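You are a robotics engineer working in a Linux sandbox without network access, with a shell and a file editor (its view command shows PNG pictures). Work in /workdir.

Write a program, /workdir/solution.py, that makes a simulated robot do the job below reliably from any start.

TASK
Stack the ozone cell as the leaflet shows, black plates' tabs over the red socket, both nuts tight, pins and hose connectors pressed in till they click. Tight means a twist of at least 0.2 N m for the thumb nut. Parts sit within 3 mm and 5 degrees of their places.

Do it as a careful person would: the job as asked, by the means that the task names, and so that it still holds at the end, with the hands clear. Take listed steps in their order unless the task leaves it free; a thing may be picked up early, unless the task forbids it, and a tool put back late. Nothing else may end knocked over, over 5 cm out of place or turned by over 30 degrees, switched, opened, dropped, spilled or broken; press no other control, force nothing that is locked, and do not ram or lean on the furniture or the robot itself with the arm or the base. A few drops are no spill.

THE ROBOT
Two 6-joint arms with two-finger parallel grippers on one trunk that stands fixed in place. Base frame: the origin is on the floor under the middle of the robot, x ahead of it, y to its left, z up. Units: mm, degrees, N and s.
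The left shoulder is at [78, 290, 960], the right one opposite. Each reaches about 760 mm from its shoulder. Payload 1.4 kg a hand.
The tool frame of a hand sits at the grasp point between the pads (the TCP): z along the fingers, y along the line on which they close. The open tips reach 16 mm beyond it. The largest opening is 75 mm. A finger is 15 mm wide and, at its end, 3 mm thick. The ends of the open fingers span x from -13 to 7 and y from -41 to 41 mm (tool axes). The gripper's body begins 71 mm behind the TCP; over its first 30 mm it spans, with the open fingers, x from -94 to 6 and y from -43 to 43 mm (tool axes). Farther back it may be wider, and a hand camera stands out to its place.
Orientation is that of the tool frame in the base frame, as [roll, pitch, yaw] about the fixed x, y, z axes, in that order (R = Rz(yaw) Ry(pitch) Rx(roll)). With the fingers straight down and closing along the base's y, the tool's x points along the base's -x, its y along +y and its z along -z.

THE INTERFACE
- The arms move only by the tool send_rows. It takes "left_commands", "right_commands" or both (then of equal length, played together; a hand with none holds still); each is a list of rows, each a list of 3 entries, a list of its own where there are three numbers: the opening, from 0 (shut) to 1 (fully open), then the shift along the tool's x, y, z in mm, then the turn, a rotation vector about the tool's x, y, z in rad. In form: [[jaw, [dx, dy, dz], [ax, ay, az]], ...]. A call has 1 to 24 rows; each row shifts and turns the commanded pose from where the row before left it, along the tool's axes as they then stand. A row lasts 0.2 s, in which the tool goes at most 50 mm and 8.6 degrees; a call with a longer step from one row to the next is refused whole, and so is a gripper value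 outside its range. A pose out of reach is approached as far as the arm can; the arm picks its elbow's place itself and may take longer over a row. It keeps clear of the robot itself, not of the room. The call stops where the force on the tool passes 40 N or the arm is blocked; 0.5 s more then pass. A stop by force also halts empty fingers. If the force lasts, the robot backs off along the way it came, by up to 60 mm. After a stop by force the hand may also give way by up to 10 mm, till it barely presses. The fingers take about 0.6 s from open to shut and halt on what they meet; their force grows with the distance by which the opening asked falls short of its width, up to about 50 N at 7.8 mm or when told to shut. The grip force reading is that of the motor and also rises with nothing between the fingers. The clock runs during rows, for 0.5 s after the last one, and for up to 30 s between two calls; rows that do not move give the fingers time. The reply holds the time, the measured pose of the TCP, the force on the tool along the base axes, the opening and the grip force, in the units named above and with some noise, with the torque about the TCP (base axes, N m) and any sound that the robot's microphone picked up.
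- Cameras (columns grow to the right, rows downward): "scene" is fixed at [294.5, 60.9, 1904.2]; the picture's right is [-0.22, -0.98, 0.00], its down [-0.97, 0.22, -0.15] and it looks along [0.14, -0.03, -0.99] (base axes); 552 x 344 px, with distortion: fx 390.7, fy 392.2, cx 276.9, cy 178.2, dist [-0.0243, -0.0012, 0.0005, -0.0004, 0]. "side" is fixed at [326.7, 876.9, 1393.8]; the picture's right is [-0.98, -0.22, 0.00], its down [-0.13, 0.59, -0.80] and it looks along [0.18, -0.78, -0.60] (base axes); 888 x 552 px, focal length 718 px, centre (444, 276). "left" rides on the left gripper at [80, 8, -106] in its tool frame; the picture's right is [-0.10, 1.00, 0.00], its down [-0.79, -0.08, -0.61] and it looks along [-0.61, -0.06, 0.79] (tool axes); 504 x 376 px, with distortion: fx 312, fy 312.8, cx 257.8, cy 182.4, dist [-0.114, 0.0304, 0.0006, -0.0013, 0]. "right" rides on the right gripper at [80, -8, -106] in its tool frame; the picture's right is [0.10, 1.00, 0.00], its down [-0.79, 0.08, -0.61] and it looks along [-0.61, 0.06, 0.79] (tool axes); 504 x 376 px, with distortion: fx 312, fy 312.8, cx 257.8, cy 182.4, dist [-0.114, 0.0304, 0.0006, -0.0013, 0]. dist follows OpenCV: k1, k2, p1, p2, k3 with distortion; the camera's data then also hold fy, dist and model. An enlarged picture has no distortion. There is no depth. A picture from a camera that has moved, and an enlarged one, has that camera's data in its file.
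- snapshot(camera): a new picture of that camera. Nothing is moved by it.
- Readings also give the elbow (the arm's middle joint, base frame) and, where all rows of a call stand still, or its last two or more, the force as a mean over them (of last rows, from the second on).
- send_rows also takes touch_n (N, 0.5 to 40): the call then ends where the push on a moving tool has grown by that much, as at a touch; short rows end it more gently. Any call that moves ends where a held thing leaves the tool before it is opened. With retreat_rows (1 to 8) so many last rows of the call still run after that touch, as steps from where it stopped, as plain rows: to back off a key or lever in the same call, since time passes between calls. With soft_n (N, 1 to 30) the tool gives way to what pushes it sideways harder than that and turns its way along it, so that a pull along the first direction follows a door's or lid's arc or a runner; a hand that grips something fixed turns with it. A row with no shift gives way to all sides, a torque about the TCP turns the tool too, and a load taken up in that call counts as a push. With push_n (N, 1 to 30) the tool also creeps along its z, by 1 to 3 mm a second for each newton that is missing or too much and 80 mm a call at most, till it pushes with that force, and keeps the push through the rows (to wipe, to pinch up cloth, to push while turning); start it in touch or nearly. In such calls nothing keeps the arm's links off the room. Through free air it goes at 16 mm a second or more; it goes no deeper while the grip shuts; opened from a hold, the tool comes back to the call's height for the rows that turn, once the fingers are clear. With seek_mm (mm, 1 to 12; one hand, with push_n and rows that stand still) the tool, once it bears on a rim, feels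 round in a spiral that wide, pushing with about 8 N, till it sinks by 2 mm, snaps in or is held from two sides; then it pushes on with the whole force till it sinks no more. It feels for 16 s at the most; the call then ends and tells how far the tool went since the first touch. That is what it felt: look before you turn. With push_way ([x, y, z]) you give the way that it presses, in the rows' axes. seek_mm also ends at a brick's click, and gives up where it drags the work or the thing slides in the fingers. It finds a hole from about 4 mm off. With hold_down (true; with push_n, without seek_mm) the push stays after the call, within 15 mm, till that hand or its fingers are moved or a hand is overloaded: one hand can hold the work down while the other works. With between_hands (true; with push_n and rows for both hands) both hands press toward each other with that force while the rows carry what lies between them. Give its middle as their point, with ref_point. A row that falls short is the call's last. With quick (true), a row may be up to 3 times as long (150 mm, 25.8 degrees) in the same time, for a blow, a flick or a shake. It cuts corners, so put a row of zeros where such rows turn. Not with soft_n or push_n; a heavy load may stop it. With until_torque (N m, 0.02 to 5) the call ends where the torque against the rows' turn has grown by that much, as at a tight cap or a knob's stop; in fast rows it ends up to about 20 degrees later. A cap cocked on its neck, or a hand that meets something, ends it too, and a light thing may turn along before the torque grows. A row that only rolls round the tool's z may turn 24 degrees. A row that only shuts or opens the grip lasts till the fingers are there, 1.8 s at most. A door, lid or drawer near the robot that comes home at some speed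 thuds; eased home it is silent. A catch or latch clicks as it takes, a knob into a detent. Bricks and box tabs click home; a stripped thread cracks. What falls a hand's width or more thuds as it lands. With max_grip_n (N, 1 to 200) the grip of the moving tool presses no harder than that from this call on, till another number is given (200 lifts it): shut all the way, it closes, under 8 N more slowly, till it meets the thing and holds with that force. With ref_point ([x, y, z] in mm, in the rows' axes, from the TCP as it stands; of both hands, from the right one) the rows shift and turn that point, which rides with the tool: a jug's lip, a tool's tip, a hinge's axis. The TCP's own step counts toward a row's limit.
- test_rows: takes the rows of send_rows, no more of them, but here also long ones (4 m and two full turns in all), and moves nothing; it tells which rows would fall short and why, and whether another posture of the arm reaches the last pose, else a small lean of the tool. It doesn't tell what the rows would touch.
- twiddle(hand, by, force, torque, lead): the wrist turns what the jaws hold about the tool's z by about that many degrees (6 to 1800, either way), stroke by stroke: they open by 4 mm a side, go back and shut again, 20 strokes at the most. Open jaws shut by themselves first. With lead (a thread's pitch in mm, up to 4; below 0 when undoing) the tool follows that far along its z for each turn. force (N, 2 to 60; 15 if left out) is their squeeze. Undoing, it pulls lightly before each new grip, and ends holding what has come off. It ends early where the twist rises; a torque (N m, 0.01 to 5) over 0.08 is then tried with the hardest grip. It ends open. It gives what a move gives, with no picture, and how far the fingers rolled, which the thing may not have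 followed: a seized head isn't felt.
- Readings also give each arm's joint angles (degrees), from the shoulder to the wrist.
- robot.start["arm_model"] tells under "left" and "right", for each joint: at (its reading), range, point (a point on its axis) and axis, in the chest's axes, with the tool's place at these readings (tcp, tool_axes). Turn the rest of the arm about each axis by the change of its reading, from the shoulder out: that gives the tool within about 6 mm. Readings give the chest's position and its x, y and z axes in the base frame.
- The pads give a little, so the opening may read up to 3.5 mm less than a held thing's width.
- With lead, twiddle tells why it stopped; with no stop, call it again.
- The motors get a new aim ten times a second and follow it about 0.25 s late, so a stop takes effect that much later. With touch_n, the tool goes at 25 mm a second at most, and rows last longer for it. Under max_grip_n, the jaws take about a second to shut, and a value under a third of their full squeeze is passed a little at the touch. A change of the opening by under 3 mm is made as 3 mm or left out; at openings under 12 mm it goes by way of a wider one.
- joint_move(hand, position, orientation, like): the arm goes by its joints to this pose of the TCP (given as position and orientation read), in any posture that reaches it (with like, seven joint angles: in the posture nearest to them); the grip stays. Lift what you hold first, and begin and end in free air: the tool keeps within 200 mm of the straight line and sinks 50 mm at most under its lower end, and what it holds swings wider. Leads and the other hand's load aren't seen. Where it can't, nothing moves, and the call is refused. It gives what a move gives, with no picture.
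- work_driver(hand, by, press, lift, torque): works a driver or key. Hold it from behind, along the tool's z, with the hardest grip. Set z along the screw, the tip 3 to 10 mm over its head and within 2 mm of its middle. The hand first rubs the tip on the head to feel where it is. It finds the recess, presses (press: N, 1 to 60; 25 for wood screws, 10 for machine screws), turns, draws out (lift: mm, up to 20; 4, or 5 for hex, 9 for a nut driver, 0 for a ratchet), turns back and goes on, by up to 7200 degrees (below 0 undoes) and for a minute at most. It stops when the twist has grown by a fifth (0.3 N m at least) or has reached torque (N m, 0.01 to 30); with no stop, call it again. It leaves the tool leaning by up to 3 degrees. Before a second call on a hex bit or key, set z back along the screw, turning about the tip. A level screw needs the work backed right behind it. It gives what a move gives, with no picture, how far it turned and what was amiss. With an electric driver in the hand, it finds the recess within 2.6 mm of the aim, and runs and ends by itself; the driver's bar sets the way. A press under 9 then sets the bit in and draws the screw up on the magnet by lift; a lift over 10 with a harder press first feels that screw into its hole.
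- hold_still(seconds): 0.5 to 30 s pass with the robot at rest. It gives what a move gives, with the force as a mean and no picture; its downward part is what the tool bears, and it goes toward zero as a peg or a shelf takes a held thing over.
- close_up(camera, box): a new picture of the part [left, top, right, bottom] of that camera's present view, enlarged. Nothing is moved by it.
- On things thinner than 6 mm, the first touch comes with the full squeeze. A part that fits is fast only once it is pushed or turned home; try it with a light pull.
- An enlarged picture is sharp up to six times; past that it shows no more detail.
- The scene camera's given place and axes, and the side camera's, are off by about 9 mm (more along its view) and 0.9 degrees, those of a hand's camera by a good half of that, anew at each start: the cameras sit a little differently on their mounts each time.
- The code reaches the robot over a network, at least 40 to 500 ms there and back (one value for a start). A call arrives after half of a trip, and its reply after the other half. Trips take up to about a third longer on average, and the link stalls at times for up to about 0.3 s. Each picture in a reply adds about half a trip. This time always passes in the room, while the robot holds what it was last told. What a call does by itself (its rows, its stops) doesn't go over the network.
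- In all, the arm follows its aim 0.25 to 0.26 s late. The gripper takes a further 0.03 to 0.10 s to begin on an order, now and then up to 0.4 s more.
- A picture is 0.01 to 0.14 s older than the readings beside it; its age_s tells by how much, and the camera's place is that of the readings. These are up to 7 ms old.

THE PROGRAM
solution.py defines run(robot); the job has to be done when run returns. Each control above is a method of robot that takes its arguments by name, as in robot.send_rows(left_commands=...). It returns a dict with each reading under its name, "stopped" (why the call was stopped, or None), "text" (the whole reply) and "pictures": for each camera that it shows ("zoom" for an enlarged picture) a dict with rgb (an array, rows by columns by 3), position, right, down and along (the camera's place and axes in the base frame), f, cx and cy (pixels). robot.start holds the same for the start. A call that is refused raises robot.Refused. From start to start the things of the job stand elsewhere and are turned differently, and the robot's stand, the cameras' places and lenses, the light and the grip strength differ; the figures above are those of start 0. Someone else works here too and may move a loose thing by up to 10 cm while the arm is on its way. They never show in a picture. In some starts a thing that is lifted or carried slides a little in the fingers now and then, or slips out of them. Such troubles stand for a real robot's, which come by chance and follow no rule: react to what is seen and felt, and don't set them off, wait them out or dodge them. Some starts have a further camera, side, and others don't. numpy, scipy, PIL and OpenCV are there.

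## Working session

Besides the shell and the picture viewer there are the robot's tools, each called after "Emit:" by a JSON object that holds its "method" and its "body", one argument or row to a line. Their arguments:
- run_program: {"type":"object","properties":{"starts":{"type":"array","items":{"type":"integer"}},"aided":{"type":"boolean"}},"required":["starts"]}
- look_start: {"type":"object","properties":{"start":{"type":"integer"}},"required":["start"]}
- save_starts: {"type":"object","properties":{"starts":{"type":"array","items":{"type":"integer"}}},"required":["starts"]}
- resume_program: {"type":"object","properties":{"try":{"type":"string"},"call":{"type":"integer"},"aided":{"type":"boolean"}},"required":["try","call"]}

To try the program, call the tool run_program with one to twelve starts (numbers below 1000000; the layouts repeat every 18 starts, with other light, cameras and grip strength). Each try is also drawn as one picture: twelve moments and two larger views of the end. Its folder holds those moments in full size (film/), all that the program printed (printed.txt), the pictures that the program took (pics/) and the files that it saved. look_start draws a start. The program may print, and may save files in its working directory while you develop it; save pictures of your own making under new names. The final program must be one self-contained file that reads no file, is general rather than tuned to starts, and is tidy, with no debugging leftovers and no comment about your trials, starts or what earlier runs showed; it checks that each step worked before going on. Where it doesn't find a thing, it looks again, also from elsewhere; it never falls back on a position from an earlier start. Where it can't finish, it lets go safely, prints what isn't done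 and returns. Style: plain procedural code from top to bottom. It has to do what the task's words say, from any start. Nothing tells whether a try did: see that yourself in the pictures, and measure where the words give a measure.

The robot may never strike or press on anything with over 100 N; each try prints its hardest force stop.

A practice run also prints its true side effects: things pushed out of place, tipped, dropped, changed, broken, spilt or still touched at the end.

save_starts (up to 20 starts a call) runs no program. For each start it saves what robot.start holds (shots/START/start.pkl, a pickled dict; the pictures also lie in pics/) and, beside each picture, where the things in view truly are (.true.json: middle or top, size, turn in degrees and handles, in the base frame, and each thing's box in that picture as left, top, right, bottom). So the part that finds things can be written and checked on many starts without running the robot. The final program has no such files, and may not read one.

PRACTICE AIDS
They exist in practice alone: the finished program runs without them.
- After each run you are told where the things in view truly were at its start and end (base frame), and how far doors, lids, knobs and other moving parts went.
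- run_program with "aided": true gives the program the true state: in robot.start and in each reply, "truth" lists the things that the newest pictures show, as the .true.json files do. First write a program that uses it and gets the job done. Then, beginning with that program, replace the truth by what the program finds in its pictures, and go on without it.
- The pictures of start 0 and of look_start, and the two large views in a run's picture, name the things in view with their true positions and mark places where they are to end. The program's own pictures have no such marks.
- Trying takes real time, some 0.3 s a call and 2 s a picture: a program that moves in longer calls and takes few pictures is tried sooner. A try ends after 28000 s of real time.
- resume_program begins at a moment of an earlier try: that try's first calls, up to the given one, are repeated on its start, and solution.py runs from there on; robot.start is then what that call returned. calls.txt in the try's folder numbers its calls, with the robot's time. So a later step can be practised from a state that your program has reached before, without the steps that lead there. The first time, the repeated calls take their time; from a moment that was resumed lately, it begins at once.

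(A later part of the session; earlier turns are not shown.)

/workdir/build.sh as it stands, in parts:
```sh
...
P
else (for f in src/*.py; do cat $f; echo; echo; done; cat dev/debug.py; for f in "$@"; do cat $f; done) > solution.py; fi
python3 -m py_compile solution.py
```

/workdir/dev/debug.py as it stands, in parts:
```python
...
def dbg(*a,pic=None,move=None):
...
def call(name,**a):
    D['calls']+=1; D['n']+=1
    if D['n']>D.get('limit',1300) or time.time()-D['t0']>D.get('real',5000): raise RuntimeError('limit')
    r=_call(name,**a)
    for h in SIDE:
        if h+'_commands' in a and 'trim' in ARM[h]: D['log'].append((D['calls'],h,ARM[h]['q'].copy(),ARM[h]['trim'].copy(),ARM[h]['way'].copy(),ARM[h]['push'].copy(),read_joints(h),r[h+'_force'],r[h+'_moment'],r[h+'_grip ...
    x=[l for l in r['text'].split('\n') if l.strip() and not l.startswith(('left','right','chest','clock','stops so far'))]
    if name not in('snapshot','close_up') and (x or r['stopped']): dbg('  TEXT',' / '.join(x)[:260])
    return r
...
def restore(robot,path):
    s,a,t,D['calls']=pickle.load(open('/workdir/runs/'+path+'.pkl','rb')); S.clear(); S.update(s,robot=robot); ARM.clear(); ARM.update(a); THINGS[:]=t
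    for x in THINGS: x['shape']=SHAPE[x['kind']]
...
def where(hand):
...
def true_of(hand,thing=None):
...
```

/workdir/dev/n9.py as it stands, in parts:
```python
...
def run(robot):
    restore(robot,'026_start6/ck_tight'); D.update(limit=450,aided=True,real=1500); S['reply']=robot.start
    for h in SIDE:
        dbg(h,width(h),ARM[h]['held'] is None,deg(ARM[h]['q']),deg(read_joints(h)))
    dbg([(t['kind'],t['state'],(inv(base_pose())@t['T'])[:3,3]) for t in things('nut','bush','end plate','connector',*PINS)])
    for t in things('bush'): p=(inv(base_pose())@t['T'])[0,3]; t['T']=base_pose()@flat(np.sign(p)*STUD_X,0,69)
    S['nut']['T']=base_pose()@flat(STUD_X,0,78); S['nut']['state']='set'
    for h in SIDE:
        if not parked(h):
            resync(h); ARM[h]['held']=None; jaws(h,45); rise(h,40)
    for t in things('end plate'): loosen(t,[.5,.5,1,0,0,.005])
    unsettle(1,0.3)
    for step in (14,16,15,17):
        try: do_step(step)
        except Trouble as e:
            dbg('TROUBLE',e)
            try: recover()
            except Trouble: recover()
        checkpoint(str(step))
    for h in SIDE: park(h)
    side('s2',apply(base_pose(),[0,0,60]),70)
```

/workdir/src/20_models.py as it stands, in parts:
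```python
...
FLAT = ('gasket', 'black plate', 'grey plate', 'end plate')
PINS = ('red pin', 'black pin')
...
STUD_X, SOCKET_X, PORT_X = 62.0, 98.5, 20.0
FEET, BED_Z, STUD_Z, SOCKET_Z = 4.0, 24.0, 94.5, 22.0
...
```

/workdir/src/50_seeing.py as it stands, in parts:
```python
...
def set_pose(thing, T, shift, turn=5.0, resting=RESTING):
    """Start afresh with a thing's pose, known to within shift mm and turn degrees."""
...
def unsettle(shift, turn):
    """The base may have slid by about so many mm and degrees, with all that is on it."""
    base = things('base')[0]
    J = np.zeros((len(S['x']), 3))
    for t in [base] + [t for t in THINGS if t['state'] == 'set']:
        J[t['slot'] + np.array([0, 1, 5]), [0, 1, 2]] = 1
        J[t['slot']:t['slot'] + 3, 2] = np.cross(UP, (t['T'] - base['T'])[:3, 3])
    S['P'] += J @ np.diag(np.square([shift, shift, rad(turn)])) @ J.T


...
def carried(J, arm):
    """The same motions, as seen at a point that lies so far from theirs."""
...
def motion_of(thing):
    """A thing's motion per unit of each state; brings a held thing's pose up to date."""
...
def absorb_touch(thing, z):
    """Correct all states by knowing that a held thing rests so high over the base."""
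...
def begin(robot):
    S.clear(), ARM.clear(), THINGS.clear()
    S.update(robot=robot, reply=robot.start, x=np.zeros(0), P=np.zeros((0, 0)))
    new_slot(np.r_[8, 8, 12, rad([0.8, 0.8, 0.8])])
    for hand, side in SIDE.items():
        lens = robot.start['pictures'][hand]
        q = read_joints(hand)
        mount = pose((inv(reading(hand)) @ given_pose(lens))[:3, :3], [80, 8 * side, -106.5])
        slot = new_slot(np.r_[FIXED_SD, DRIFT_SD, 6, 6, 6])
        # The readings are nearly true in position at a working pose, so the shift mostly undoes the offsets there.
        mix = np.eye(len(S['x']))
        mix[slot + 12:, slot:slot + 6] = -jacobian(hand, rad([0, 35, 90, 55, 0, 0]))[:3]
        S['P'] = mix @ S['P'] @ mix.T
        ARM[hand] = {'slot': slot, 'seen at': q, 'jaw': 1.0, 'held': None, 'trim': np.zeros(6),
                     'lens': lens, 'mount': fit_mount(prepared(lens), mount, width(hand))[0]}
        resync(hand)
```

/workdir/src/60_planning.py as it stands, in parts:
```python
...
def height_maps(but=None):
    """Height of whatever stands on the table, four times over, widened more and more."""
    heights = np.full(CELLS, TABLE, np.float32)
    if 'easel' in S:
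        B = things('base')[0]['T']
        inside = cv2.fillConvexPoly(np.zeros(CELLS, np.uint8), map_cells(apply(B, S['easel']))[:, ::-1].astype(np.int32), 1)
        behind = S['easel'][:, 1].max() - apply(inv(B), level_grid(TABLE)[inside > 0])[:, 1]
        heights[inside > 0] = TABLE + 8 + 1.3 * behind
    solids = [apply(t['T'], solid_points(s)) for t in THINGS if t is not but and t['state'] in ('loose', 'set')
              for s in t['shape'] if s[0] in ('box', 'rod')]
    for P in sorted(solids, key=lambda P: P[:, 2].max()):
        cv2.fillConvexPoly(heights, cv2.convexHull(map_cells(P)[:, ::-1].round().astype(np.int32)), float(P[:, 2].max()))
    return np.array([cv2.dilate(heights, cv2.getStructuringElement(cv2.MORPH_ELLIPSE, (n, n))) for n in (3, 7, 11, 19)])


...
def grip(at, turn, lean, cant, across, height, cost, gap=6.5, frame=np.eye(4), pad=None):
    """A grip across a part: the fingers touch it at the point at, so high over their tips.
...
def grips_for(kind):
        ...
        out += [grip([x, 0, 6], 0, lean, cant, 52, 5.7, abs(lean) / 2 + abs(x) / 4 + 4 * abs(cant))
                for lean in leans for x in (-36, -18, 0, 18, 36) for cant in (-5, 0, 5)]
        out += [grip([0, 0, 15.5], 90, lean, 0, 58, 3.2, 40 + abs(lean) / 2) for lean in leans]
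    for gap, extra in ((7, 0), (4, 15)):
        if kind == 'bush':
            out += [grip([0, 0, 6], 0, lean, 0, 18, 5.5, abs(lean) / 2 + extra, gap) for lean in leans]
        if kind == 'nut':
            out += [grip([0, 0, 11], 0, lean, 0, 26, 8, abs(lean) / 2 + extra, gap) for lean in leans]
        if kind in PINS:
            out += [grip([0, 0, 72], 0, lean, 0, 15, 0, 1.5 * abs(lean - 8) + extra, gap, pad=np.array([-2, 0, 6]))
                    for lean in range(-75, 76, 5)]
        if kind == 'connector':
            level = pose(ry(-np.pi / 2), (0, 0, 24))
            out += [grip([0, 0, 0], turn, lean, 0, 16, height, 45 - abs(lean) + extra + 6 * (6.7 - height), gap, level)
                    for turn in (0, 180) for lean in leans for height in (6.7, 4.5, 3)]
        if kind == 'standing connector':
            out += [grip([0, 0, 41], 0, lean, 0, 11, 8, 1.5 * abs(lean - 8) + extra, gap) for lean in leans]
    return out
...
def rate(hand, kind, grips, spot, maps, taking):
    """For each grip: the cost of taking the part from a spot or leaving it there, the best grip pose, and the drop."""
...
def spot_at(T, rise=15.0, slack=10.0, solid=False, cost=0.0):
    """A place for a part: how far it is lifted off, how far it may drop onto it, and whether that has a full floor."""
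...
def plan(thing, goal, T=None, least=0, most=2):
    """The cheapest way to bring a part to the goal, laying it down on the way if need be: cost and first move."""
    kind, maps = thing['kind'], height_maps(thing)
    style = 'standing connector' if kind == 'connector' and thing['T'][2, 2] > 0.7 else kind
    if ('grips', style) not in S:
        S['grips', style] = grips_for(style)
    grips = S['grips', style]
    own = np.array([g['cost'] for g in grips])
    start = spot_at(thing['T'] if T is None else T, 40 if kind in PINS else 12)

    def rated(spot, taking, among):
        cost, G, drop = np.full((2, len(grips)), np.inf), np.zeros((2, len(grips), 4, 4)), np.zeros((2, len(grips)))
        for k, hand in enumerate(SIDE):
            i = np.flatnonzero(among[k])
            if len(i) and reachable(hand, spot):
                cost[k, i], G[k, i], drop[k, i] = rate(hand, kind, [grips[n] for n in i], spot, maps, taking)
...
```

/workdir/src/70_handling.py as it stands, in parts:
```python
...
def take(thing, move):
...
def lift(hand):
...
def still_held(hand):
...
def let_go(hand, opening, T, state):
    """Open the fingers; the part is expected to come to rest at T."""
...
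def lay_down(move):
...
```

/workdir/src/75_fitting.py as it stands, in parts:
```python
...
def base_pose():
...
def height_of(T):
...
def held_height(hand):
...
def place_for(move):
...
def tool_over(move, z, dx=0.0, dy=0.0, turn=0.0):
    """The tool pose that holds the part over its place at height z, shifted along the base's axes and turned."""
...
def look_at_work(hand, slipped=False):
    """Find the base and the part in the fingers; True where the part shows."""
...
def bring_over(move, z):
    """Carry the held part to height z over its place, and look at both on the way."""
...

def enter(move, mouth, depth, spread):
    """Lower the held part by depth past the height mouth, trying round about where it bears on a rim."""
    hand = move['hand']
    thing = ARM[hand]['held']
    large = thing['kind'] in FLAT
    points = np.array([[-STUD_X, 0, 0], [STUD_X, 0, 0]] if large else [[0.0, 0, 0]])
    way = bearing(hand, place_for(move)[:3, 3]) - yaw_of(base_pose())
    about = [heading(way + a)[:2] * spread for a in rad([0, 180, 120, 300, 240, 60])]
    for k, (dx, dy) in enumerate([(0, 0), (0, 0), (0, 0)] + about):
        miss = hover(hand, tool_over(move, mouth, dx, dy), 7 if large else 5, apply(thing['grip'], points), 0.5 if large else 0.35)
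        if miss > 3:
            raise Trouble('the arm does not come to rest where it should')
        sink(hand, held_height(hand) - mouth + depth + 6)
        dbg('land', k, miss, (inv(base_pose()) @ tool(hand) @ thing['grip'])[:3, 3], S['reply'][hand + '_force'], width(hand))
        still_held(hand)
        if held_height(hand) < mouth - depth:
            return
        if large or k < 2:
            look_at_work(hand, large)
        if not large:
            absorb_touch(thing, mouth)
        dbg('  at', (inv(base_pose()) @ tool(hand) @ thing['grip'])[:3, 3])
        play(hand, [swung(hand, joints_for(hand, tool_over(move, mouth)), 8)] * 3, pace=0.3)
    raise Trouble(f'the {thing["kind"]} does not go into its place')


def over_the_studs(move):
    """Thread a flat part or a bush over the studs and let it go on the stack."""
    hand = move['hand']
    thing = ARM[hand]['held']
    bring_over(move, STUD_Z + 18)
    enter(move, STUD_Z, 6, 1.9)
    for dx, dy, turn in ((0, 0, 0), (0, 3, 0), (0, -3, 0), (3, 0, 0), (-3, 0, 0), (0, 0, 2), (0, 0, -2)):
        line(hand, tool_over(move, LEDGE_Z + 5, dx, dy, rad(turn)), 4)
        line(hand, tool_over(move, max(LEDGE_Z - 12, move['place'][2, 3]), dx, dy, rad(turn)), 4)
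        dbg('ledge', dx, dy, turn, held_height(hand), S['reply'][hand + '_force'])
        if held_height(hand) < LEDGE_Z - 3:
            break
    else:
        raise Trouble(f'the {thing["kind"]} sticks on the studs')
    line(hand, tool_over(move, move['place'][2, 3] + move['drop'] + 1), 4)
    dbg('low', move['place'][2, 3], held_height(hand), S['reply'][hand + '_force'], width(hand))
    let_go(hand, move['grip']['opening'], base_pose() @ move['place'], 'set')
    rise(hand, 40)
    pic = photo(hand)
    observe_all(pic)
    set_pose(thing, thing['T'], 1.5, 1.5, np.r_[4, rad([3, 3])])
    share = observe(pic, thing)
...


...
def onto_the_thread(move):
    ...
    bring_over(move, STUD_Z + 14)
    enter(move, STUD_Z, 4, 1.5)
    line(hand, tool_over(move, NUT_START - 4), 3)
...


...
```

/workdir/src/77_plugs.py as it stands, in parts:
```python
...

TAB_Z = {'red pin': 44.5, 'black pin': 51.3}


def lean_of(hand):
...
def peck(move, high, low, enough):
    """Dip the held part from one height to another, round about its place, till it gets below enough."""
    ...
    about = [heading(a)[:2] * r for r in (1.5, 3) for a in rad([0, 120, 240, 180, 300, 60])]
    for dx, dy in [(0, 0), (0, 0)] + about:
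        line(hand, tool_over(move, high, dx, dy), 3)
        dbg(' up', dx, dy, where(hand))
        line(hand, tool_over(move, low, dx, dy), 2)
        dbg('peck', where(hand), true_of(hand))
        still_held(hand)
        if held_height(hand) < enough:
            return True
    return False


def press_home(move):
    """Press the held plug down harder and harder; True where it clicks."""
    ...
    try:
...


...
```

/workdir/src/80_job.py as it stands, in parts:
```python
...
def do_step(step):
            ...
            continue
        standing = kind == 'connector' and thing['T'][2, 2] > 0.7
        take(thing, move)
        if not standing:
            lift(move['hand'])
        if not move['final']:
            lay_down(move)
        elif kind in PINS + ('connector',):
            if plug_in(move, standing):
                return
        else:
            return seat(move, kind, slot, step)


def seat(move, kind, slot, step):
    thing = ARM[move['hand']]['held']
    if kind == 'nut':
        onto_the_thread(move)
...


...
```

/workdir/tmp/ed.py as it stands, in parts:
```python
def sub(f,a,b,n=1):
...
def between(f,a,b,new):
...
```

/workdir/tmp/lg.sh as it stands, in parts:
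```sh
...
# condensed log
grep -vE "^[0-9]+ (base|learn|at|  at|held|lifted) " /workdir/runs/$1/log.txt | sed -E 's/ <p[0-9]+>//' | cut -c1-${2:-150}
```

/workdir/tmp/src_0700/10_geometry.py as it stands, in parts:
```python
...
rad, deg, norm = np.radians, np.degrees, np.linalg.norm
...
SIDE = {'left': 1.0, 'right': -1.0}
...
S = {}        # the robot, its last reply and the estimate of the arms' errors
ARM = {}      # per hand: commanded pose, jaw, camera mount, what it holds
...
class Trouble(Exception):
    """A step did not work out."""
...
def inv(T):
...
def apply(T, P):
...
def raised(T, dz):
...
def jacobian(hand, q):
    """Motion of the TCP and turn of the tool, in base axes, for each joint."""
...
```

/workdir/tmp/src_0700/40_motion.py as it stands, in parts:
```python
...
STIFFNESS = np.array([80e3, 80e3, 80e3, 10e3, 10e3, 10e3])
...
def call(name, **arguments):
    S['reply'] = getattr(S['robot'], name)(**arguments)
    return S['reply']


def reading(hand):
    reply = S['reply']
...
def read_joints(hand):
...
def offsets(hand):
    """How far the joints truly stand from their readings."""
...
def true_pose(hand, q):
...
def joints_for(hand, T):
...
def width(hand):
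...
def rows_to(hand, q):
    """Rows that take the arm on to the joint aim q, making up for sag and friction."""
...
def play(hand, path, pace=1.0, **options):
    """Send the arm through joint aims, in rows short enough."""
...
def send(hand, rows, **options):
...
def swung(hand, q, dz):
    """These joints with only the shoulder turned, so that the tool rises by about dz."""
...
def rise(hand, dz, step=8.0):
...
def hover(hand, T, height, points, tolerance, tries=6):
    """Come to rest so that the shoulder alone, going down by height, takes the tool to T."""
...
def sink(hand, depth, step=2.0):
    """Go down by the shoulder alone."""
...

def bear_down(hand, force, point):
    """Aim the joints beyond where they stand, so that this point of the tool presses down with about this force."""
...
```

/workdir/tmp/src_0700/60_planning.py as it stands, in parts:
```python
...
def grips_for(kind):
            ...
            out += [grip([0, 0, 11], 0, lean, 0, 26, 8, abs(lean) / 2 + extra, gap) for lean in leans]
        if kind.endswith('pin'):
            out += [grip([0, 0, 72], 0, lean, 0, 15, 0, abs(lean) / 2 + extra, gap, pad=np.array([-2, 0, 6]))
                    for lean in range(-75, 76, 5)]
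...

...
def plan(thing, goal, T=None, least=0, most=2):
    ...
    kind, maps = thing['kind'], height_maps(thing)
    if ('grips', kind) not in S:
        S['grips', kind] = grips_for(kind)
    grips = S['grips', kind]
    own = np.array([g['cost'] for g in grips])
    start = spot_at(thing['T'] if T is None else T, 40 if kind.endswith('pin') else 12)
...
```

```bash
cd /workdir; cp -r src tmp/src_0740; python3 - <<'P'
import sys; sys.path.insert(0,'tmp')
from ed import *
sub('src/40_motion.py','''    S['reply'] = getattr(S['robot'], name)(**arguments)
    return S['reply']''','''    S['reply'] = getattr(S['robot'], name)(**arguments)
    heard = ' '.join(line for line in S['reply']['text'].split('\\n') if 'heard' in line)
    S['snaps'] += heard.count('snap') + heard.count('click') - heard.count('pop')
    return S['reply']''')
sub('src/50_seeing.py',"S.update(robot=robot, reply=robot.start, x=","S.update(robot=robot, reply=robot.start, snaps=0, x=")
between('src/75_fitting.py','def enter(','def over_the_studs(','''def off_place(move, q):
    """How far the held part is from its place along the base's x and y, at these joint readings."""
    T = true_pose(move['hand'], q) @ ARM[move['hand']]['held']['grip']
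    return (T - place_for(move))[:3, 3] @ base_pose()[:3, :2]


def likeliest(move, misses, capture):
    """Where to try next, by the spread of the estimate and by the tries that bore on a rim."""
    host = move['spot']['host']
    J = motion_of(ARM[move['hand']]['held']) - carried(motion_of(host), (place_for(move) - host['T'])[:3, 3])
    J = base_pose()[:3, :2].T @ J[:3]
    grid = np.mgrid[-7:7.1:0.25, -7:7.1:0.25].transpose(1, 2, 0)
    chance = (1 + (grid @ np.linalg.inv(J @ S['P'] @ J.T + 0.6 * np.eye(2)) * grid).sum(-1) / 4) ** -3
    for q in misses:
        chance *= 1 - 0.9 * np.exp(-(norm(grid - off_place(move, q), axis=-1) / capture) ** 4)
    return grid.reshape(-1, 2)[cv2.GaussianBlur(chance, (0, 0), 2.4 * capture).argmax()]


def push_on(move, forces):
    """Press the held part down harder and harder and follow it as it sinks; True where it snaps in."""
    hand, before = move['hand'], S['snaps']
    tip, offset = ARM[hand]['held']['grip'][:3, 3], off_place(move, read_joints(hand))
    try:
        for force in [*forces, 0]:
            force *= S['snaps'] == before
            bear_down(hand, joints_for(hand, tool_over(move, held_height(hand), *offset)), force, tip)
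            dbg('push', force, where(hand))
            if force == 0:
                break
    except Stopped:
        still_held(hand)
    return S['snaps'] > before


def enter(move, mouth, depth, capture, forces=()):
    """Lower the held part by depth past the height mouth, trying round about where it bears on a rim."""
    hand = move['hand']
    thing = ARM[hand]['held']
    large = thing['kind'] in FLAT
    points = apply(thing['grip'], [[-STUD_X, 0, 0], [STUD_X, 0, 0]] if large else [[0, 0, 0]])
    misses = []
    for k in range(12):
        dx, dy = likeliest(move, misses, capture)
        miss = hover(hand, tool_over(move, mouth, dx, dy), 7 if large else 5, points, 0.5 if large else 0.35)
        if miss > 3:
            raise Trouble('the arm does not come to rest where it should')
        sink(hand, held_height(hand) - mouth + (4 if forces else depth + 6))
        dbg('land', k, dx, dy, miss, where(hand), width(hand))
        misses.append(read_joints(hand))
        if forces:
            push_on(move, forces)
        still_held(hand)
        if held_height(hand) < mouth - depth:
            return
        if large or k % 4 == 0:
            look_at_work(hand, large or k > 0)
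        if not large:
            absorb_touch(thing, mouth)
        dbg('  at', where(hand))
        play(hand, [swung(hand, joints_for(hand, tool_over(move, mouth)), 8)] * 3, pace=0.3)
    raise Trouble(f'the {thing["kind"]} does not go into its place')


''')
sub('src/75_fitting.py','enter(move, STUD_Z, 6, 1.9)','enter(move, STUD_Z, 6, 1.4)')
sub('src/75_fitting.py','enter(move, STUD_Z, 4, 1.5)','enter(move, STUD_Z, 4, 1.1)')
between('src/40_motion.py','def bear_down(',None,'''def bear_down(hand, q, force, point):
    """Aim the joints beyond q, so that this point of the tool presses down with about this force."""
    arm, rows = ARM[hand], []
    lever = true_pose(hand, q)[:3, :3] @ point
    start, before = arm['q'], arm['push']
    after = -force * carried(jacobian(hand, q + offsets(hand)), lever)[2] / STIFFNESS
    for share in (0.4, 0.8, 1, 1, 1):
        arm['push'] = before + share * (after - before)
        rows += rows_to(hand, start + share * (q - start))
    send(hand, rows)
''')
between('src/77_plugs.py','def press_home(',None,'''def leave_plug(move, snapped):
    """Let go of a plug that is home or stands in its hole."""
    hand = move['hand']
    thing = ARM[hand]['held']
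    T = place_for(move)
    T = raised(T, home_height(move) + 1.0 * (not snapped) - height_of(T))
    let_go(hand, move['grip']['opening'], T, 'set' if snapped else 'standing')
    unsettle(1.0, 0.3)
    rise(hand, 40, 5)
    dbg('left', snapped, T[:3, 3], true_of(hand, thing))


def home_height(move):
    return SOCKET_Z - 12 if ARM[move['hand']]['held']['kind'] in PINS else height_of(move['spot']['host']['T']) + 4


def plug_in(move):
    """Put a pin or a connector into its hole. A hand that leans far cannot press hard and leaves it standing there."""
    hand = move['hand']
    thing = ARM[hand]['held']
    bring_over(move, STUD_Z + 12)
    dbg('over', where(hand), true_of(hand))
    upright, before = lean_of(hand) < 37, S['snaps']
    if thing['kind'] in PINS:
        enter(move, TAB_Z[thing['kind']], 4, 2.8)
        if not peck(move, TAB_Z[thing['kind']] - 3, SOCKET_Z - 2, SOCKET_Z + 3):
            raise Trouble('the pin does not pass the tabs')
        if not peck(move, SOCKET_Z + 4, SOCKET_Z - 10, SOCKET_Z - 2.5):
            raise Trouble('the pin does not find its socket')
    else:
        enter(move, home_height(move) + 14, 4, 1.2, (2, 4))
    if S['snaps'] == before:
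        push_on(move, PRESS if upright else (4, 6, 6))
    leave_plug(move, S['snaps'] > before)


def press_home(thing, goal):
    """Take a plug that stands in its hole with an upright hand and press it in."""
    grips, maps = grips_for('standing ' + thing['kind']), height_maps(thing)
    options = []
    for hand in SIDE:
        cost, G, _ = rate(hand, thing['kind'], grips, spot_at(thing['T'], 30), maps, True)
        options += [(c + g['cost'], hand, dict(g, G=turned)) for c, g, turned in zip(cost, grips, G)]
    cost, hand, g = min(options, key=lambda o: o[0])
    if np.isinf(cost):
        raise Trouble(f'no hand can press the {thing["kind"]} home')
    move = {'hand': hand, 'grip': g, 'spot': goal, 'turned': g['G'], 'final': True}
    dbg('press', thing['kind'], cost, move=(thing, dict(move, drop=0)))
    set_pose(thing, thing['T'], 1.5, 1.0, np.r_[5, rad([1, 1])])
    before = S['snaps']
    take(thing, move)
    dbg('gripped', where(hand), true_of(hand))
    leave_plug(move, push_on(move, PRESS) or S['snaps'] > before)
''')
sub('src/77_plugs.py',"TAB_Z = {'red pin': 44.5, 'black pin': 51.3}","TAB_Z = {'red pin': 44.5, 'black pin': 51.3}\nPRESS = (4, 8, 11, 14, 17, 20, 23, 26, 29)")
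sub('src/77_plugs.py','''    for dx, dy in [(0, 0), (0, 0)] + about:
''','''    for dx, dy in [(0, 0), (0, 0)] + about:
        if held_height(hand) < enough:
            break
''')
sub('src/77_plugs.py','''        if held_height(hand) < enough:
            return True
    return False
''','''    return held_height(hand) < enough
''')
sub('src/60_planning.py','''        if kind in PINS:
            out += [grip([0, 0, 72]''','''        if kind.endswith('pin'):
            out += [grip([0, 0, 72]''')
sub('src/60_planning.py','''    style = 'standing connector' if kind == 'connector' and thing['T'][2, 2] > 0.7 else kind
    if ('grips', style) not in S:
        S['grips', style] = grips_for(style)
    grips = S['grips', style]
''','''    if ('grips', kind) not in S:
        S['grips', kind] = grips_for(kind)
    grips = S['grips', kind]
''')
sub('src/60_planning.py',"t['state'] in ('loose', 'set')\n","t['state'] in ('loose', 'standing', 'set')\n")
sub('src/50_seeing.py',"if t['state'] == 'set']:","if t['state'] in ('standing', 'set')]:")
between('src/80_job.py',"        standing = kind ==","def seat(",'''        take(thing, move)
        lift(move['hand'])
        if not move['final']:
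            lay_down(move)
        elif kind in PINS + ('connector',):
            plug_in(move)
            for _ in range(2):
                if thing['state'] == 'standing':
                    press_home(thing, move['spot'])
            return
        else:
            return seat(move, kind, slot, step)


''')
sub('dev/debug.py',"if l.strip() and not l.startswith(('left','right','chest','clock','stops so far'))]","if l.strip() and not l.strip().startswith(('left','right','chest','clock','stops so far'))]")
sub('dev/debug.py',"S.update(s,robot=robot);","S.update(s,robot=robot); S.setdefault('snaps',0);")
sub('dev/n9.py','(14,16,15,17)','(16,17,15,14)')
P
grep -n "stops so far" dev/debug.py; ./build.sh dev/n9.py; grep -n "bear_down" src/*.py
```

```text
40:    x=[l for l in r['text'].split('\n') if l.strip() and not l.strip().startswith(('left','right','chest','clock','stops so far'))]
src/40_motion.py:181:def bear_down(hand, q, force, point):
src/75_fitting.py:104:            bear_down(hand, joints_for(hand, tool_over(move, held_height(hand), *offset)), force, tip)
```

Emit:
{"method": "resume_program", "body": {
  "try": "026_start6",
  "call": 507,
  "aided": true
}}

```text
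start 6: the program ran to its end; ended at 2266 s after 346 calls; force stops 0; side effects: cell pin red is still touched; picture: runs/036_start6/film.png
truly, at the start (base frame, mm): cell gasket middle [362.0, 343.0, 759.0], turned -84.0 degrees; anode plate middle [525.0, 378.0, 758.0], turned -84.0 degrees; cell gasket middle [444.0, 352.0, 759.0], turned -84.0 degrees; cathode plate middle [608.0, 387.0, 758.0], turned -84.0 degrees; cell gasket middle [412.0, -215.0, 759.0], turned -101.0 degrees; anode plate middle [660.0, -245.0, 758.0], turned -101.0 degrees; cell gasket middle [494.0, -231.0, 759.0], turned -101.0 degrees; cathode plate middle [578.0, -229.0, 758.0], turned -101.0 degrees; cell gasket middle [632.0, -29.0, 759.0], turned -95.0 degrees; end plate middle [623.0, 142.0, 749.0], turned -84.0 degrees; spacer bush middle [365.0, 169.0, 745.0], turned 177.0 degrees; spacer bush middle [442.0, -108.0, 745.0], turned 106.0 degrees; thumb nut middle [379.0, -49.0, 748.0], turned 164.0 degrees; hose connector middle [701.0, -331.0, 748.0], turned -51.0 degrees; red terminal pin middle [533.0, -397.0, 787.0], turned 172.0 degrees; thumb nut middle [372.0, 4.0, 748.0], turned 96.0 degrees
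truly, at the end (base frame, mm): cell gasket middle [501.0, 40.0, 784.0], turned 90.0 degrees; anode plate middle [499.0, 58.0, 774.0], turned -90.0 degrees; cell gasket middle [501.0, 40.0, 770.0], turned 90.0 degrees; cathode plate middle [499.0, 22.0, 795.0], turned 90.0 degrees; cell gasket middle [500.0, 40.0, 791.0], turned -91.0 degrees; anode plate middle [500.0, 57.0, 787.0], turned -90.0 degrees; cell gasket middle [501.0, 40.0, 777.0], turned -90.0 degrees; cathode plate middle [500.0, 23.0, 781.0], turned 90.0 degrees; cell gasket middle [500.0, 39.0, 798.0], turned -90.0 degrees; end plate middle [500.0, 40.0, 809.0], turned -90.0 degrees; spacer bush middle [499.0, 102.0, 817.0], turned -137.0 degrees; spacer bush middle [499.0, -21.0, 818.0], turned 91.0 degrees; thumb nut middle [500.0, 102.0, 830.0], turned -173.0 degrees; hose connector middle [701.0, -331.0, 748.0], turned -51.0 degrees; red terminal pin middle [509.0, 135.0, 914.0], turned -161.0 degrees; thumb nut middle [372.0, 4.0, 748.0], turned 96.0 degrees
EXC
```

```bash
cd /workdir; grep -vE "stops so far: [0-9]+$" runs/036_start6/log.txt | sed -E 's/ <p[0-9]+>//' | grep -vE "^[0-9]+ (base|near|tip|held)" | cut -c1-150 | sed -n '4,100p'
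```

```text
509 move 16 connector [408.2 -499.3 748.1] r[w16 -20/0>70/0 d0]
516 look connector (0.62 376 1.09) [406.2 -500.7 749.1]
519 down 0.68 [-0.2 0.6 0.7] (-0.90 0.10 1.20)
528 over [19. -0. 107.8] tilt[-0.2 0.4] F[-2.2 1.4 0.8] TRUE [701. -331. 748.] tilt 90 err [-201.2 389.4 126.2]
531 land 0 0.00 0.00 0.16 [20.5 -0.8 76.1] tilt[-0.4 0.8] F[-0. 0. 3.] 14.6
532 push 2 [20.6 -0.7 76.1] tilt[-0.3 0.6] F[-0.3 -0.3 0.5]
533 push 4 [20.6 -0.6 75. ] tilt[-0.1 0.3] F[-1. 0. 2.8]
534 push 0 [20.8 -1.5 76.4] tilt[-0.2 0.5] F[-0.8 1.3 0.1]
536 at [15.6 0.4 75.4] tilt[0.2 0.2] F[-0.8 1.3 0.1]
540 land 1 0.00 0.00 0.36 [20.9 -0.8 75.3] tilt[-0.3 0.6] F[-0.8 0.4 1.5] 14.6
541 push 2 [21.2 -1.1 75.1] tilt[-0.2 0.2] F[-0.3 -0.2 0.2]
542 push 4 [21.1 -0.1 74.1] tilt[-0. -0.1] F[-1.7 0.6 4.1]
543 push 0 [22. -1.5 76.2] tilt[-0.3 0.4] F[-1. -0.1 0.9]
543 at [22. -1.4 75.9] tilt[-0.3 0.3] F[-1. -0.1 0.9]
547 land 2 -0.50 0.25 0.34 [19.2 0.2 74.5] tilt[-0.1 0.5] F[-0.9 -0.2 1.6] 14.3
548 push 2 [18.8 0.7 74.8] tilt[-0. 0.3] F[0.2 -1.1 0. ]
549 push 4 [18.7 1. 73.7] tilt[0.1 0.1] F[0.3 -1.3 0.9]
550 push 0 [18.5 0.8 74.2] tilt[-0. 0.3] F[-0.4 -0.1 0.3]
550 at [18.5 0.8 74.6] tilt[0. 0.4] F[-0.4 -0.1 0.3]
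553 land 3 -0.50 -1.00 0.32 [19.8 -1.4 75. ] tilt[-0.2 0.6] F[-1.1 -0.1 1. ] 14.3
554 push 2 [19.3 -0.9 75.2] tilt[-0.1 0.3] F[-0.1 -1.1 -0.5]
555 push 4 [19.1 -0.2 74.3] tilt[-0. 0.1] F[-0.2 0.3 3.3]
556 push 0 [20.1 -0.8 75.9] tilt[-0.2 0.4] F[-0.9 -1.6 0.5]
556 at [20.1 -0.8 75.8] tilt[-0.2 0.3] F[-0.9 -1.6 0.5]
561 land 4 0.50 1.25 0.20 [20.5 1.6 74.7] tilt[-0.1 0.2] F[-0.3 0.8 2.1] 14.3
562 push 2 [20.5 1.8 74.7] tilt[-0.2 0.2] F[0.5 -0.9 1.8]
563 push 4 [20.3 2.4 73.9] tilt[-0.2 0. ] F[0.7 -1.8 2.8]
564 push 0 [20.4 1.5 75.3] tilt[-0.2 0.3] F[0.5 -1. 0.7]
566 at [20.9 0.2 75.5] tilt[-0.4 0.4] F[0.5 -1. 0.7]
571 land 5 -0.75 0.75 0.25 [19.8 1.4 75. ] tilt[0. 0.3] F[-0.2 0. 1.6] 14.3
572 push 2 [19.6 2.1 75.1] tilt[0.1 0.1] F[0.8 -1.3 -0.8]
573 push 4 [19.2 3.3 73.9] tilt[0.2 -0.1] F[1.9 -2. 1.9]
574 push 0 [19.4 2.2 75.3] tilt[0.2 0.2] F[-0.8 -0.8 1.4]
574 at [19.4 2.2 75.3] tilt[0.2 0.2] F[-0.8 -0.8 1.4]
579 land 6 -1.00 0.25 0.31 [18.4 0.4 73.7] tilt[0.2 0.3] F[-0.1 0.9 2.1] 14.3
580 push 2 [17.9 0.5 72.1] tilt[0.2 0.2] F[0.7 -0.9 1.9]
581 push 4 [18. 1.1 69.8] tilt[0.3 0.1] F[-0.3 -0.2 4. ]
582 push 0 [17.6 -0.4 71.7] tilt[0.1 0.4] F[-1.4 1.9 1.9]
582 at [17.6 -0.4 71.7] tilt[0.1 0.4] F[-1.4 1.9 1.9]
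585 land 7 0.00 0.00 0.19 [19.8 0.2 74.8] tilt[0. 0.4] F[-0.8 -0.7 1.9] 14.3
586 push 2 [19.7 1. 74.8] tilt[0.1 0.3] F[0.4 -1. 1.3]
587 push 4 [19.1 1.3 73.8] tilt[0.1 0.2] F[0.5 -1.6 4.7]
588 push 0 [19.6 0.6 75.1] tilt[-0.1 0.5] F[0.7 -0.6 0.4]
588 at [19.6 0.6 75.2] tilt[-0.1 0.5] F[0.7 -0.6 0.4]
594 land 8 -1.75 1.75 0.32 [18.7 1.9 75.2] tilt[-0.1 0.3] F[0. 0.7 1.8] 14.3
595 push 2 [18.7 2.1 75.4] tilt[-0.1 0.3] F[0.4 -0.8 1.2]
596 push 4 [18.2 2.7 74.3] tilt[0. 0.1] F[1.1 -0.2 2.4]
597 push 0 [18.5 1.9 75.5] tilt[0. 0.3] F[0.4 0.1 -0.2]
599 at [20.6 2.6 75.5] tilt[0.2 0.2] F[0.4 0.1 -0.2]
604 land 9 0.00 -0.50 0.40 [19.9 1.2 73.3] tilt[0.3 0.2] F[-0.6 0.1 1.8] 14.3
605 push 2 [19.9 1.4 73. ] tilt[0.2 0.2] F[2. -3. -0.2]
606 push 4 [19.7 1.8 71.9] tilt[0.3 0. ] F[2.4 -4.2 1.2]
607 push 0 [20.2 0.7 73.5] tilt[0. 0.5] F[-0.2 -0.2 0.4]
607 at [20.5 0.5 74.3] tilt[-0. 0.5] F[-0.2 -0.2 0.4]
611 land 10 0.25 -1.00 0.39 [19.8 -0.7 75. ] tilt[0.1 0.4] F[-0.3 -0.9 2.1] 14.3
612 push 2 [19.9 0.7 74.4] tilt[0.2 0.2] F[2.2 -1.8 0. ]
613 push 4 [19.5 1.3 72.6] tilt[0.4 -0.1] F[1.4 -2.3 1.5]
614 push 0 [20. 0.1 73.7] tilt[0.1 0.4] F[-0.9 0.7 0.5]
614 at [20.1 -0.1 74.2] tilt[0. 0.4] F[-0.9 0.7 0.5]
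622 land 11 -0.75 1.25 0.40 [19.7 1.3 76. ] tilt[-0.1 0.6] F[-0.3 -0.1 1.5] 14.3
623 push 2 [20. 1.2 75.8] tilt[0.3 0.1] F[-0.3 -0.8 -0.9]
624 push 4 [19.8 1.7 75. ] tilt[0.4 -0. ] F[1.1 -0.7 1.8]
625 push 0 [20.4 0.5 77. ] tilt[0.1 0.2] F[1. 0.2 1.1]
625 at [20.3 0.6 76.6] tilt[0.1 0.2] F[1. 0.2 1.1]
626 TROUBLE the connector does not go into its place
644 CK 16 clock 1712.6 real 406
644 move 17 connector [421.9 -342.3 748. ] r[w16 35/0>-55/0 d0]
648 look connector (0.52 293 0.32) [423.2 -343.3 748. ]
651 down 0.14 [-0.2 -0.1 0.1] (-0.90 -0.10 2.30)
661 over [-21.3 0. 108.8] tilt[0. 0.3] F[1. -0.3 0.2] TRUE [701. -331. 748.] tilt 90 err [-201.1 349.9 127.3]
666 land 0 0.00 0.00 0.40 [-20.9 0.9 73.5] tilt[0.4 0.2] F[0. 0.2 -0.1] 14.6
667 push 2 [-20.7 1.5 73.1] tilt[0.2 0.2] F[-0.4 -0.4 0.1]
668 push 4 [-20.1 0.9 71.2] tilt[-0.3 0. ] F[-1.8 -1.1 1.8]
669 push 0 [-21.1 0.6 72.4] tilt[0.2 0.5] F[-0.3 -0.7 0.5]
671 at [-21.3 0.1 71.5] tilt[-0.1 0.3] F[-0.3 -0.7 0.5]
675 land 1 0.50 0.00 0.40 [-20.2 1.7 72.4] tilt[0.5 0.3] F[-0.4 -0.1 2.1] 14.6
676 push 2 [-19.7 2.2 72.1] tilt[0.1 0.5] F[-1.2 -0.2 1.3]
677 push 4 [-19.6 2.3 71.6] tilt[0.1 0.6] F[-0.6 0.5 2.7]
678 push 0 [-20.5 2.2 72.9] tilt[0.1 0.7] F[-1.6 0.1 -0.5]
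678 at [-20.2 2.7 75.4] tilt[0.3 0.8] F[-1.6 0.1 -0.5]
683 land 2 0.25 -0.50 0.32 [-20.3 0.6 74.1] tilt[0.5 0.4] F[-0.3 0.6 0.9] 14.6
684 push 2 [-20.4 1.3 74.5] tilt[0.3 0.2] F[-1.9 0.1 -0.1]
685 push 4 [-19.9 0.4 72. ] tilt[-0.3 0.4] F[2.4 -3.4 2.3]
686 push 0 [-20.6 0.5 73. ] tilt[0.3 0.5] F[-2.2 -0.1 0.2]
686 at [-20.4 0.7 74.3] tilt[0.3 0.5] F[-2.2 -0.1 0.2]
691 land 3 0.00 -0.75 0.38 [-20.2 0.2 74.1] tilt[0.5 0.2] F[0.9 0.8 -0.1] 14.6
692 push 2 [-20. 0.6 73.9] tilt[0.4 0.1] F[-2.1 -2.6 0.8]
693 push 4 [-19.9 0.7 71.5] tilt[0.1 0.4] F[-1.5 -0.5 2. ]
694 push 0 [-20.4 0.3 73.7] tilt[0.4 0.9] F[0.3 0.5 1.5]
694 at [-20.3 0.5 74.4] tilt[0.5 0.9] F[0.3 0.5 1.5]
698 land 4 -0.75 -0.75 0.34 [-20.6 -1.4 76.6] tilt[0. 1.] F[0.9 -0.4 1.4] 14.6
699 push 2 [-21.6 -1.9 76.3] tilt[0.9 0.2] F[-1.5 0.6 1.5]
700 push 4 [-21.1 -2. 75.5] tilt[0.7 0.5] F[-1.8 1.6 3.4]
701 push 0 [-21.4 -2.8 76.9] tilt[0.6 1. ] F[-1. -0.1 0.1]
703 at [-20.5 -2.4 75.6] tilt[0.4 1.3] F[-1. -0.1 0.1]
711 land 5 -0.50 0.00 0.75 [-20.4 0.9 74.4] tilt[0.2 0.7] F[-3.5 1.4 1.8] 14.6
712 push 2 [-19. 0.9 72.8] tilt[-0. 0.5] F[0.6 -0.2 1.9]
```

```bash
cd /workdir; grep -vE "stops so far: [0-9]+$" runs/036_start6/log.txt | sed -E 's/ <p[0-9]+>//' | grep -vE "^[0-9]+ (near|tip|at|push [02])" | cut -c1-130 | awk '$1>=711' | head -90; grep -E "^(52[4-7]|53[56]|56[56]|59[89]|65[6-9]|660|67[01]) (base|held)" runs/036_start6/log.txt | cut -c1-140
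```

```text
711 land 5 -0.50 0.00 0.75 [-20.4 0.9 74.4] tilt[0.2 0.7] F[-3.5 1.4 1.8] 14.6
713 push 4 [-18.8 1.2 70. ] tilt[-0. 0.7] F[0.7 -0.9 4.5]
720 land 6 -0.75 -0.50 0.49 [-21.5 -0.1 75.1] tilt[0.5 0.6] F[-3. 1.1 2.3] 14.6
722 push 4 [-21.1 0.5 74.7] tilt[-0. 0.4] F[0.4 -1.7 2. ]
729 land 7 -1.25 1.00 0.32 [-22.9 1.3 74.1] tilt[0.6 0.5] F[-3.2 0.9 1.6] 14.6
731 push 4 [-25.3 3.5 73.6] tilt[0.5 -0.7] F[-2.4 0.4 3. ]
739 land 8 -0.25 -0.75 0.47 [-20.2 0.3 73. ] tilt[0.3 0.2] F[-0.9 1. 0.9] 14.6
741 push 4 [-19.2 0.5 68.6] tilt[0.1 0.6] F[2.1 -0.6 5.5]
743 push 4 [-18.9 0.8 69.6] tilt[0.6 0.6] F[-1.2 -0.6 2.7]
744 push 6 [-18.5 1.6 67.3] tilt[0.4 0.4] F[-1.2 -0. 6. ]
745 push 6 [-18.9 1.3 66.9] tilt[0.3 0.4] F[-1.4 1.1 6.7]
747 TEXT heard: thud
749 left False [499.3 19.7 806.4] TRUE [701. -331. 748.] tilt 90 err [-201.7 350.8 81.4]
749 press connector 18.3 l[w11 20/0>20/0 d0]
756 look connector (0.18 279 7.34) [499.3 19.7 806.4]
756 TROUBLE the connector is not where it was
766 CK 17 clock 2042.5 real 847
766 move 15 black pin [582.9 -401.2 746. ] r[w15 20/0>20/0 d0]
771 look black pin (0.95 128 5.97) [586.2 -403.3 745.9]
774 down -1.39 [-1.5 0.9 -1.4] (-0.90 0.40 0.60)
780 base (end plate base) (0.75 283 2.30) [-0.2 0.2 0.7 1. -2.6 -0.3]
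781 held black pin (0.73 0.74) 182 [0.1 0.1 2. -0.1 0.9 -0. ] 13.6
782 held black pin (0.67 0.67) 171 [-1.4 0.1 0.1 0.1 1.2 -0. ] 13.6
784 over [-99.2 3.1 103.3] tilt[0.2 -0.8] F[-2.2 2.2 -0.5] TRUE ?
787 land 0 0.00 0.00 0.24 [-99.9 2.6 41.6] tilt[0.6 -0.9] F[-0.5 0.9 -0. ] 13.6
788 up 0 0 [-98.5 -0.5 48.6] tilt[0.1 -0.1] F[1.5 -2. -0.2]
790 peck [-98.1 0.1 21. ] tilt[0.1 0. ] F[1.1 0.4 0.6] TRUE ?
791 up 0 0 [-99.2 0.8 25.7] tilt[0.3 -0.3] F[0.1 -0. -0.8]
793 peck [-97.9 -0.2 13.9] tilt[0. -0.] F[1.3 0.2 0.8] TRUE ?
794 push 4 [-97.4 0.8 10.2] tilt[0.3 -0.4] F[-0.7 1.1 2.6]
795 push 8 [-97.6 1. 8.9] tilt[0.4 -0.4] F[0.9 -1.4 9.7]
796 push 11 [-98. 1.4 8.2] tilt[0.3 -0.3] F[0.6 -0.9 12.7]
797 TEXT heard: snap
797 push 14 [-97.9 1.6 6.6] tilt[0.4 -0.4] F[-1. 0.6 14.3]
801 left True [499.8 -58.9 753.6] TRUE ?
801 CK 15 clock 2131.4 real 914
801 move 14 red pin [539.4 -398.5 746. ] r[w15 45/0>45/0 d0]
805 look red pin (0.91 122 2.44) [540. -397.5 745.9]
808 down -0.05 [2.5 -0.2 -0. ] (-0.40 -0.50 0.80)
814 base (end plate base) (0.83 107 1.91) [-0.2 0.3 0.8 1. -2.4 -0.6]
815 held red pin (0.75 0.76) 169 [0.7 0.1 1.8 -0.5 -1.2 0.2] 13.3
816 held red pin (0.60 0.62) 178 [-2.2 0.1 -0.2 0.1 2.6 -0.1] 13.3
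818 over [97.4 0. 107.2] tilt[0.4 -0.1] F[-2.1 1.8 -0.4] TRUE [498. 135. 890.] tilt 0 err [1.4 3. 1.4]
825 land 0 0.00 0.00 0.78 [98.8 0.4 36.6] tilt[0.2 -0.1] F[1. -1. 1.2] 13.3
826 up 0 0 [98.8 -0.1 37.3] tilt[0.1 0. ] F[0.1 -0.8 -1.1]
828 peck [100.3 -0.4 23. ] tilt[-0.3 0.3] F[-0. -0.9 0.8] TRUE [499. 137. 806.] tilt 1 err [-0.1 3.2 1.2]
829 up 0 0 [99.7 -0.6 25.3] tilt[-0.3 0.2] F[-0.1 -0.2 -1.3]
831 peck [100.9 -0.9 16.6] tilt[-0.3 0.3] F[-1.6 2. 0.8] TRUE [500. 138. 800.] tilt 1 err [-0.7 2.8 0.8]
832 push 4 [100.2 0.1 14.1] tilt[0.4 -0.3] F[-1.5 2. 4. ]
833 push 6 [101. 0.2 13.3] tilt[0.4 -0.1] F[-0.3 -0.7 7.4]
834 push 6 [100.9 0.1 13.2] tilt[0.4 -0.1] F[-0.4 -0.3 7.2]
838 left False [498.3 138.5 754.2] TRUE [500. 138. 796.] tilt 0 err [-1.4 0.6 -0.8]
838 press red pin 3.35 l[w15 10/0>10/0 d0]
845 look red pin (0.80 124 0.63) [498.4 139. 753.4]
849 down -0.68 [1.1 -0.2 -0.7] (0.30 -0.20 0.10)
851 gripped [99. -0.3 10.1] tilt[0.3 -0.2] F[-0.5 1.6 2.9] TRUE [501. 138. 796.] tilt 0 err [-2.3 0.8 -1.7]
851 TROUBLE a pose is out of reach
853 EXC ent call last): File "solution.py", line 2241, in run try: f(robot) ~^^^^^^^ File "solution.py", line 2273, in run except 
853 CK exc clock 2265.7 real 1034
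525 base (base) (0.54 106 0.67) [-0.2 0.3 0.6 1.2 -2.5 -0.6] <p525>
526 held connector (0.58 0.58) 526 [-0.4 0.2 0.1 -0.2 0.3 0.1] 14.6
535 base (base) (0.62 86 19.6) [-0.4 0.1 1.3 1. -2.4 -0.7] <p535>
536 held connector (0.61 0.61) 445 [-0. 0. -0. 0. 0.1 -0. ] 14.6
565 base (end plate) (0.49 79 1.69) [-0.4 0.2 1.1 1. -2.6 -0.7] <p565>
566 held connector (0.63 0.63) 413 [-0.2 -0. -0. -0. -0.1 0.1] 14.3
598 base (end plate base) (0.74 90 3.44) [-0.3 0.3 1. 1.1 -2.6 -0.8] <p598>
599 held connector (0.62 0.62) 424 [-0.2 -0. 0.1 -0. 0.2 0.1] 14.3
658 base (end plate base) (0.60 172 1.77) [-0.2 0.6 0.7 0.6 -2.7 -0.2] <p658>
659 held connector (0.55 0.57) 370 [-3.6 0.3 -0.3 -0.2 -1.5 0. ] 14.6
670 base (end plate base) (0.76 134 0.60) [-0.3 0.6 0.7 0.5 -2.7 -0.2] <p670>
671 held connector (0.58 0.59) 288 [-0.3 0.1 0.4 0. -0.2 0.1] 14.6
```

```bash
cd /workdir; ls runs/036_start6/*.jpg | tr '\n' ' ' | sed 's#runs/036_start6/##g'; python3 tmp/mont.py tmp/m.png 2 0.85 runs/036_start6/p670.jpg runs/036_start6/p671.jpg runs/036_start6/p703.jpg runs/036_start6/p756.jpg; sed -n '735,750p' runs/036_start6/calls.txt
```

```text
p516.jpg p525.jpg p526.jpg p535.jpg p536.jpg p565.jpg p566.jpg p598.jpg p599.jpg p630.jpg p631.jpg p648.jpg p658.jpg p659.jpg p670.jpg p671.jpg p702.jpg p703.jpg p756.jpg p771.jpg p780.jpg p781.jpg p782.jpg p805.jpg p814.jpg p815.jpg p816.jpg p845.jpg 735 1971.2 s send_rows
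736 1975.5 s send_rows
737 1979.8 s send_rows
738 1984.1 s send_rows
739 1986.1 s send_rows
740 1988.0 s send_rows
741 1990.0 s send_rows
742 1991.8 s send_rows
743 1993.8 s send_rows
744 1995.6 s send_rows
745 1997.5 s send_rows
746 1999.4 s send_rows
747 2000.7 s send_rows
748 2003.8 s send_rows
749 2004.1 s snapshot
750 2010.1 s send_rows
```

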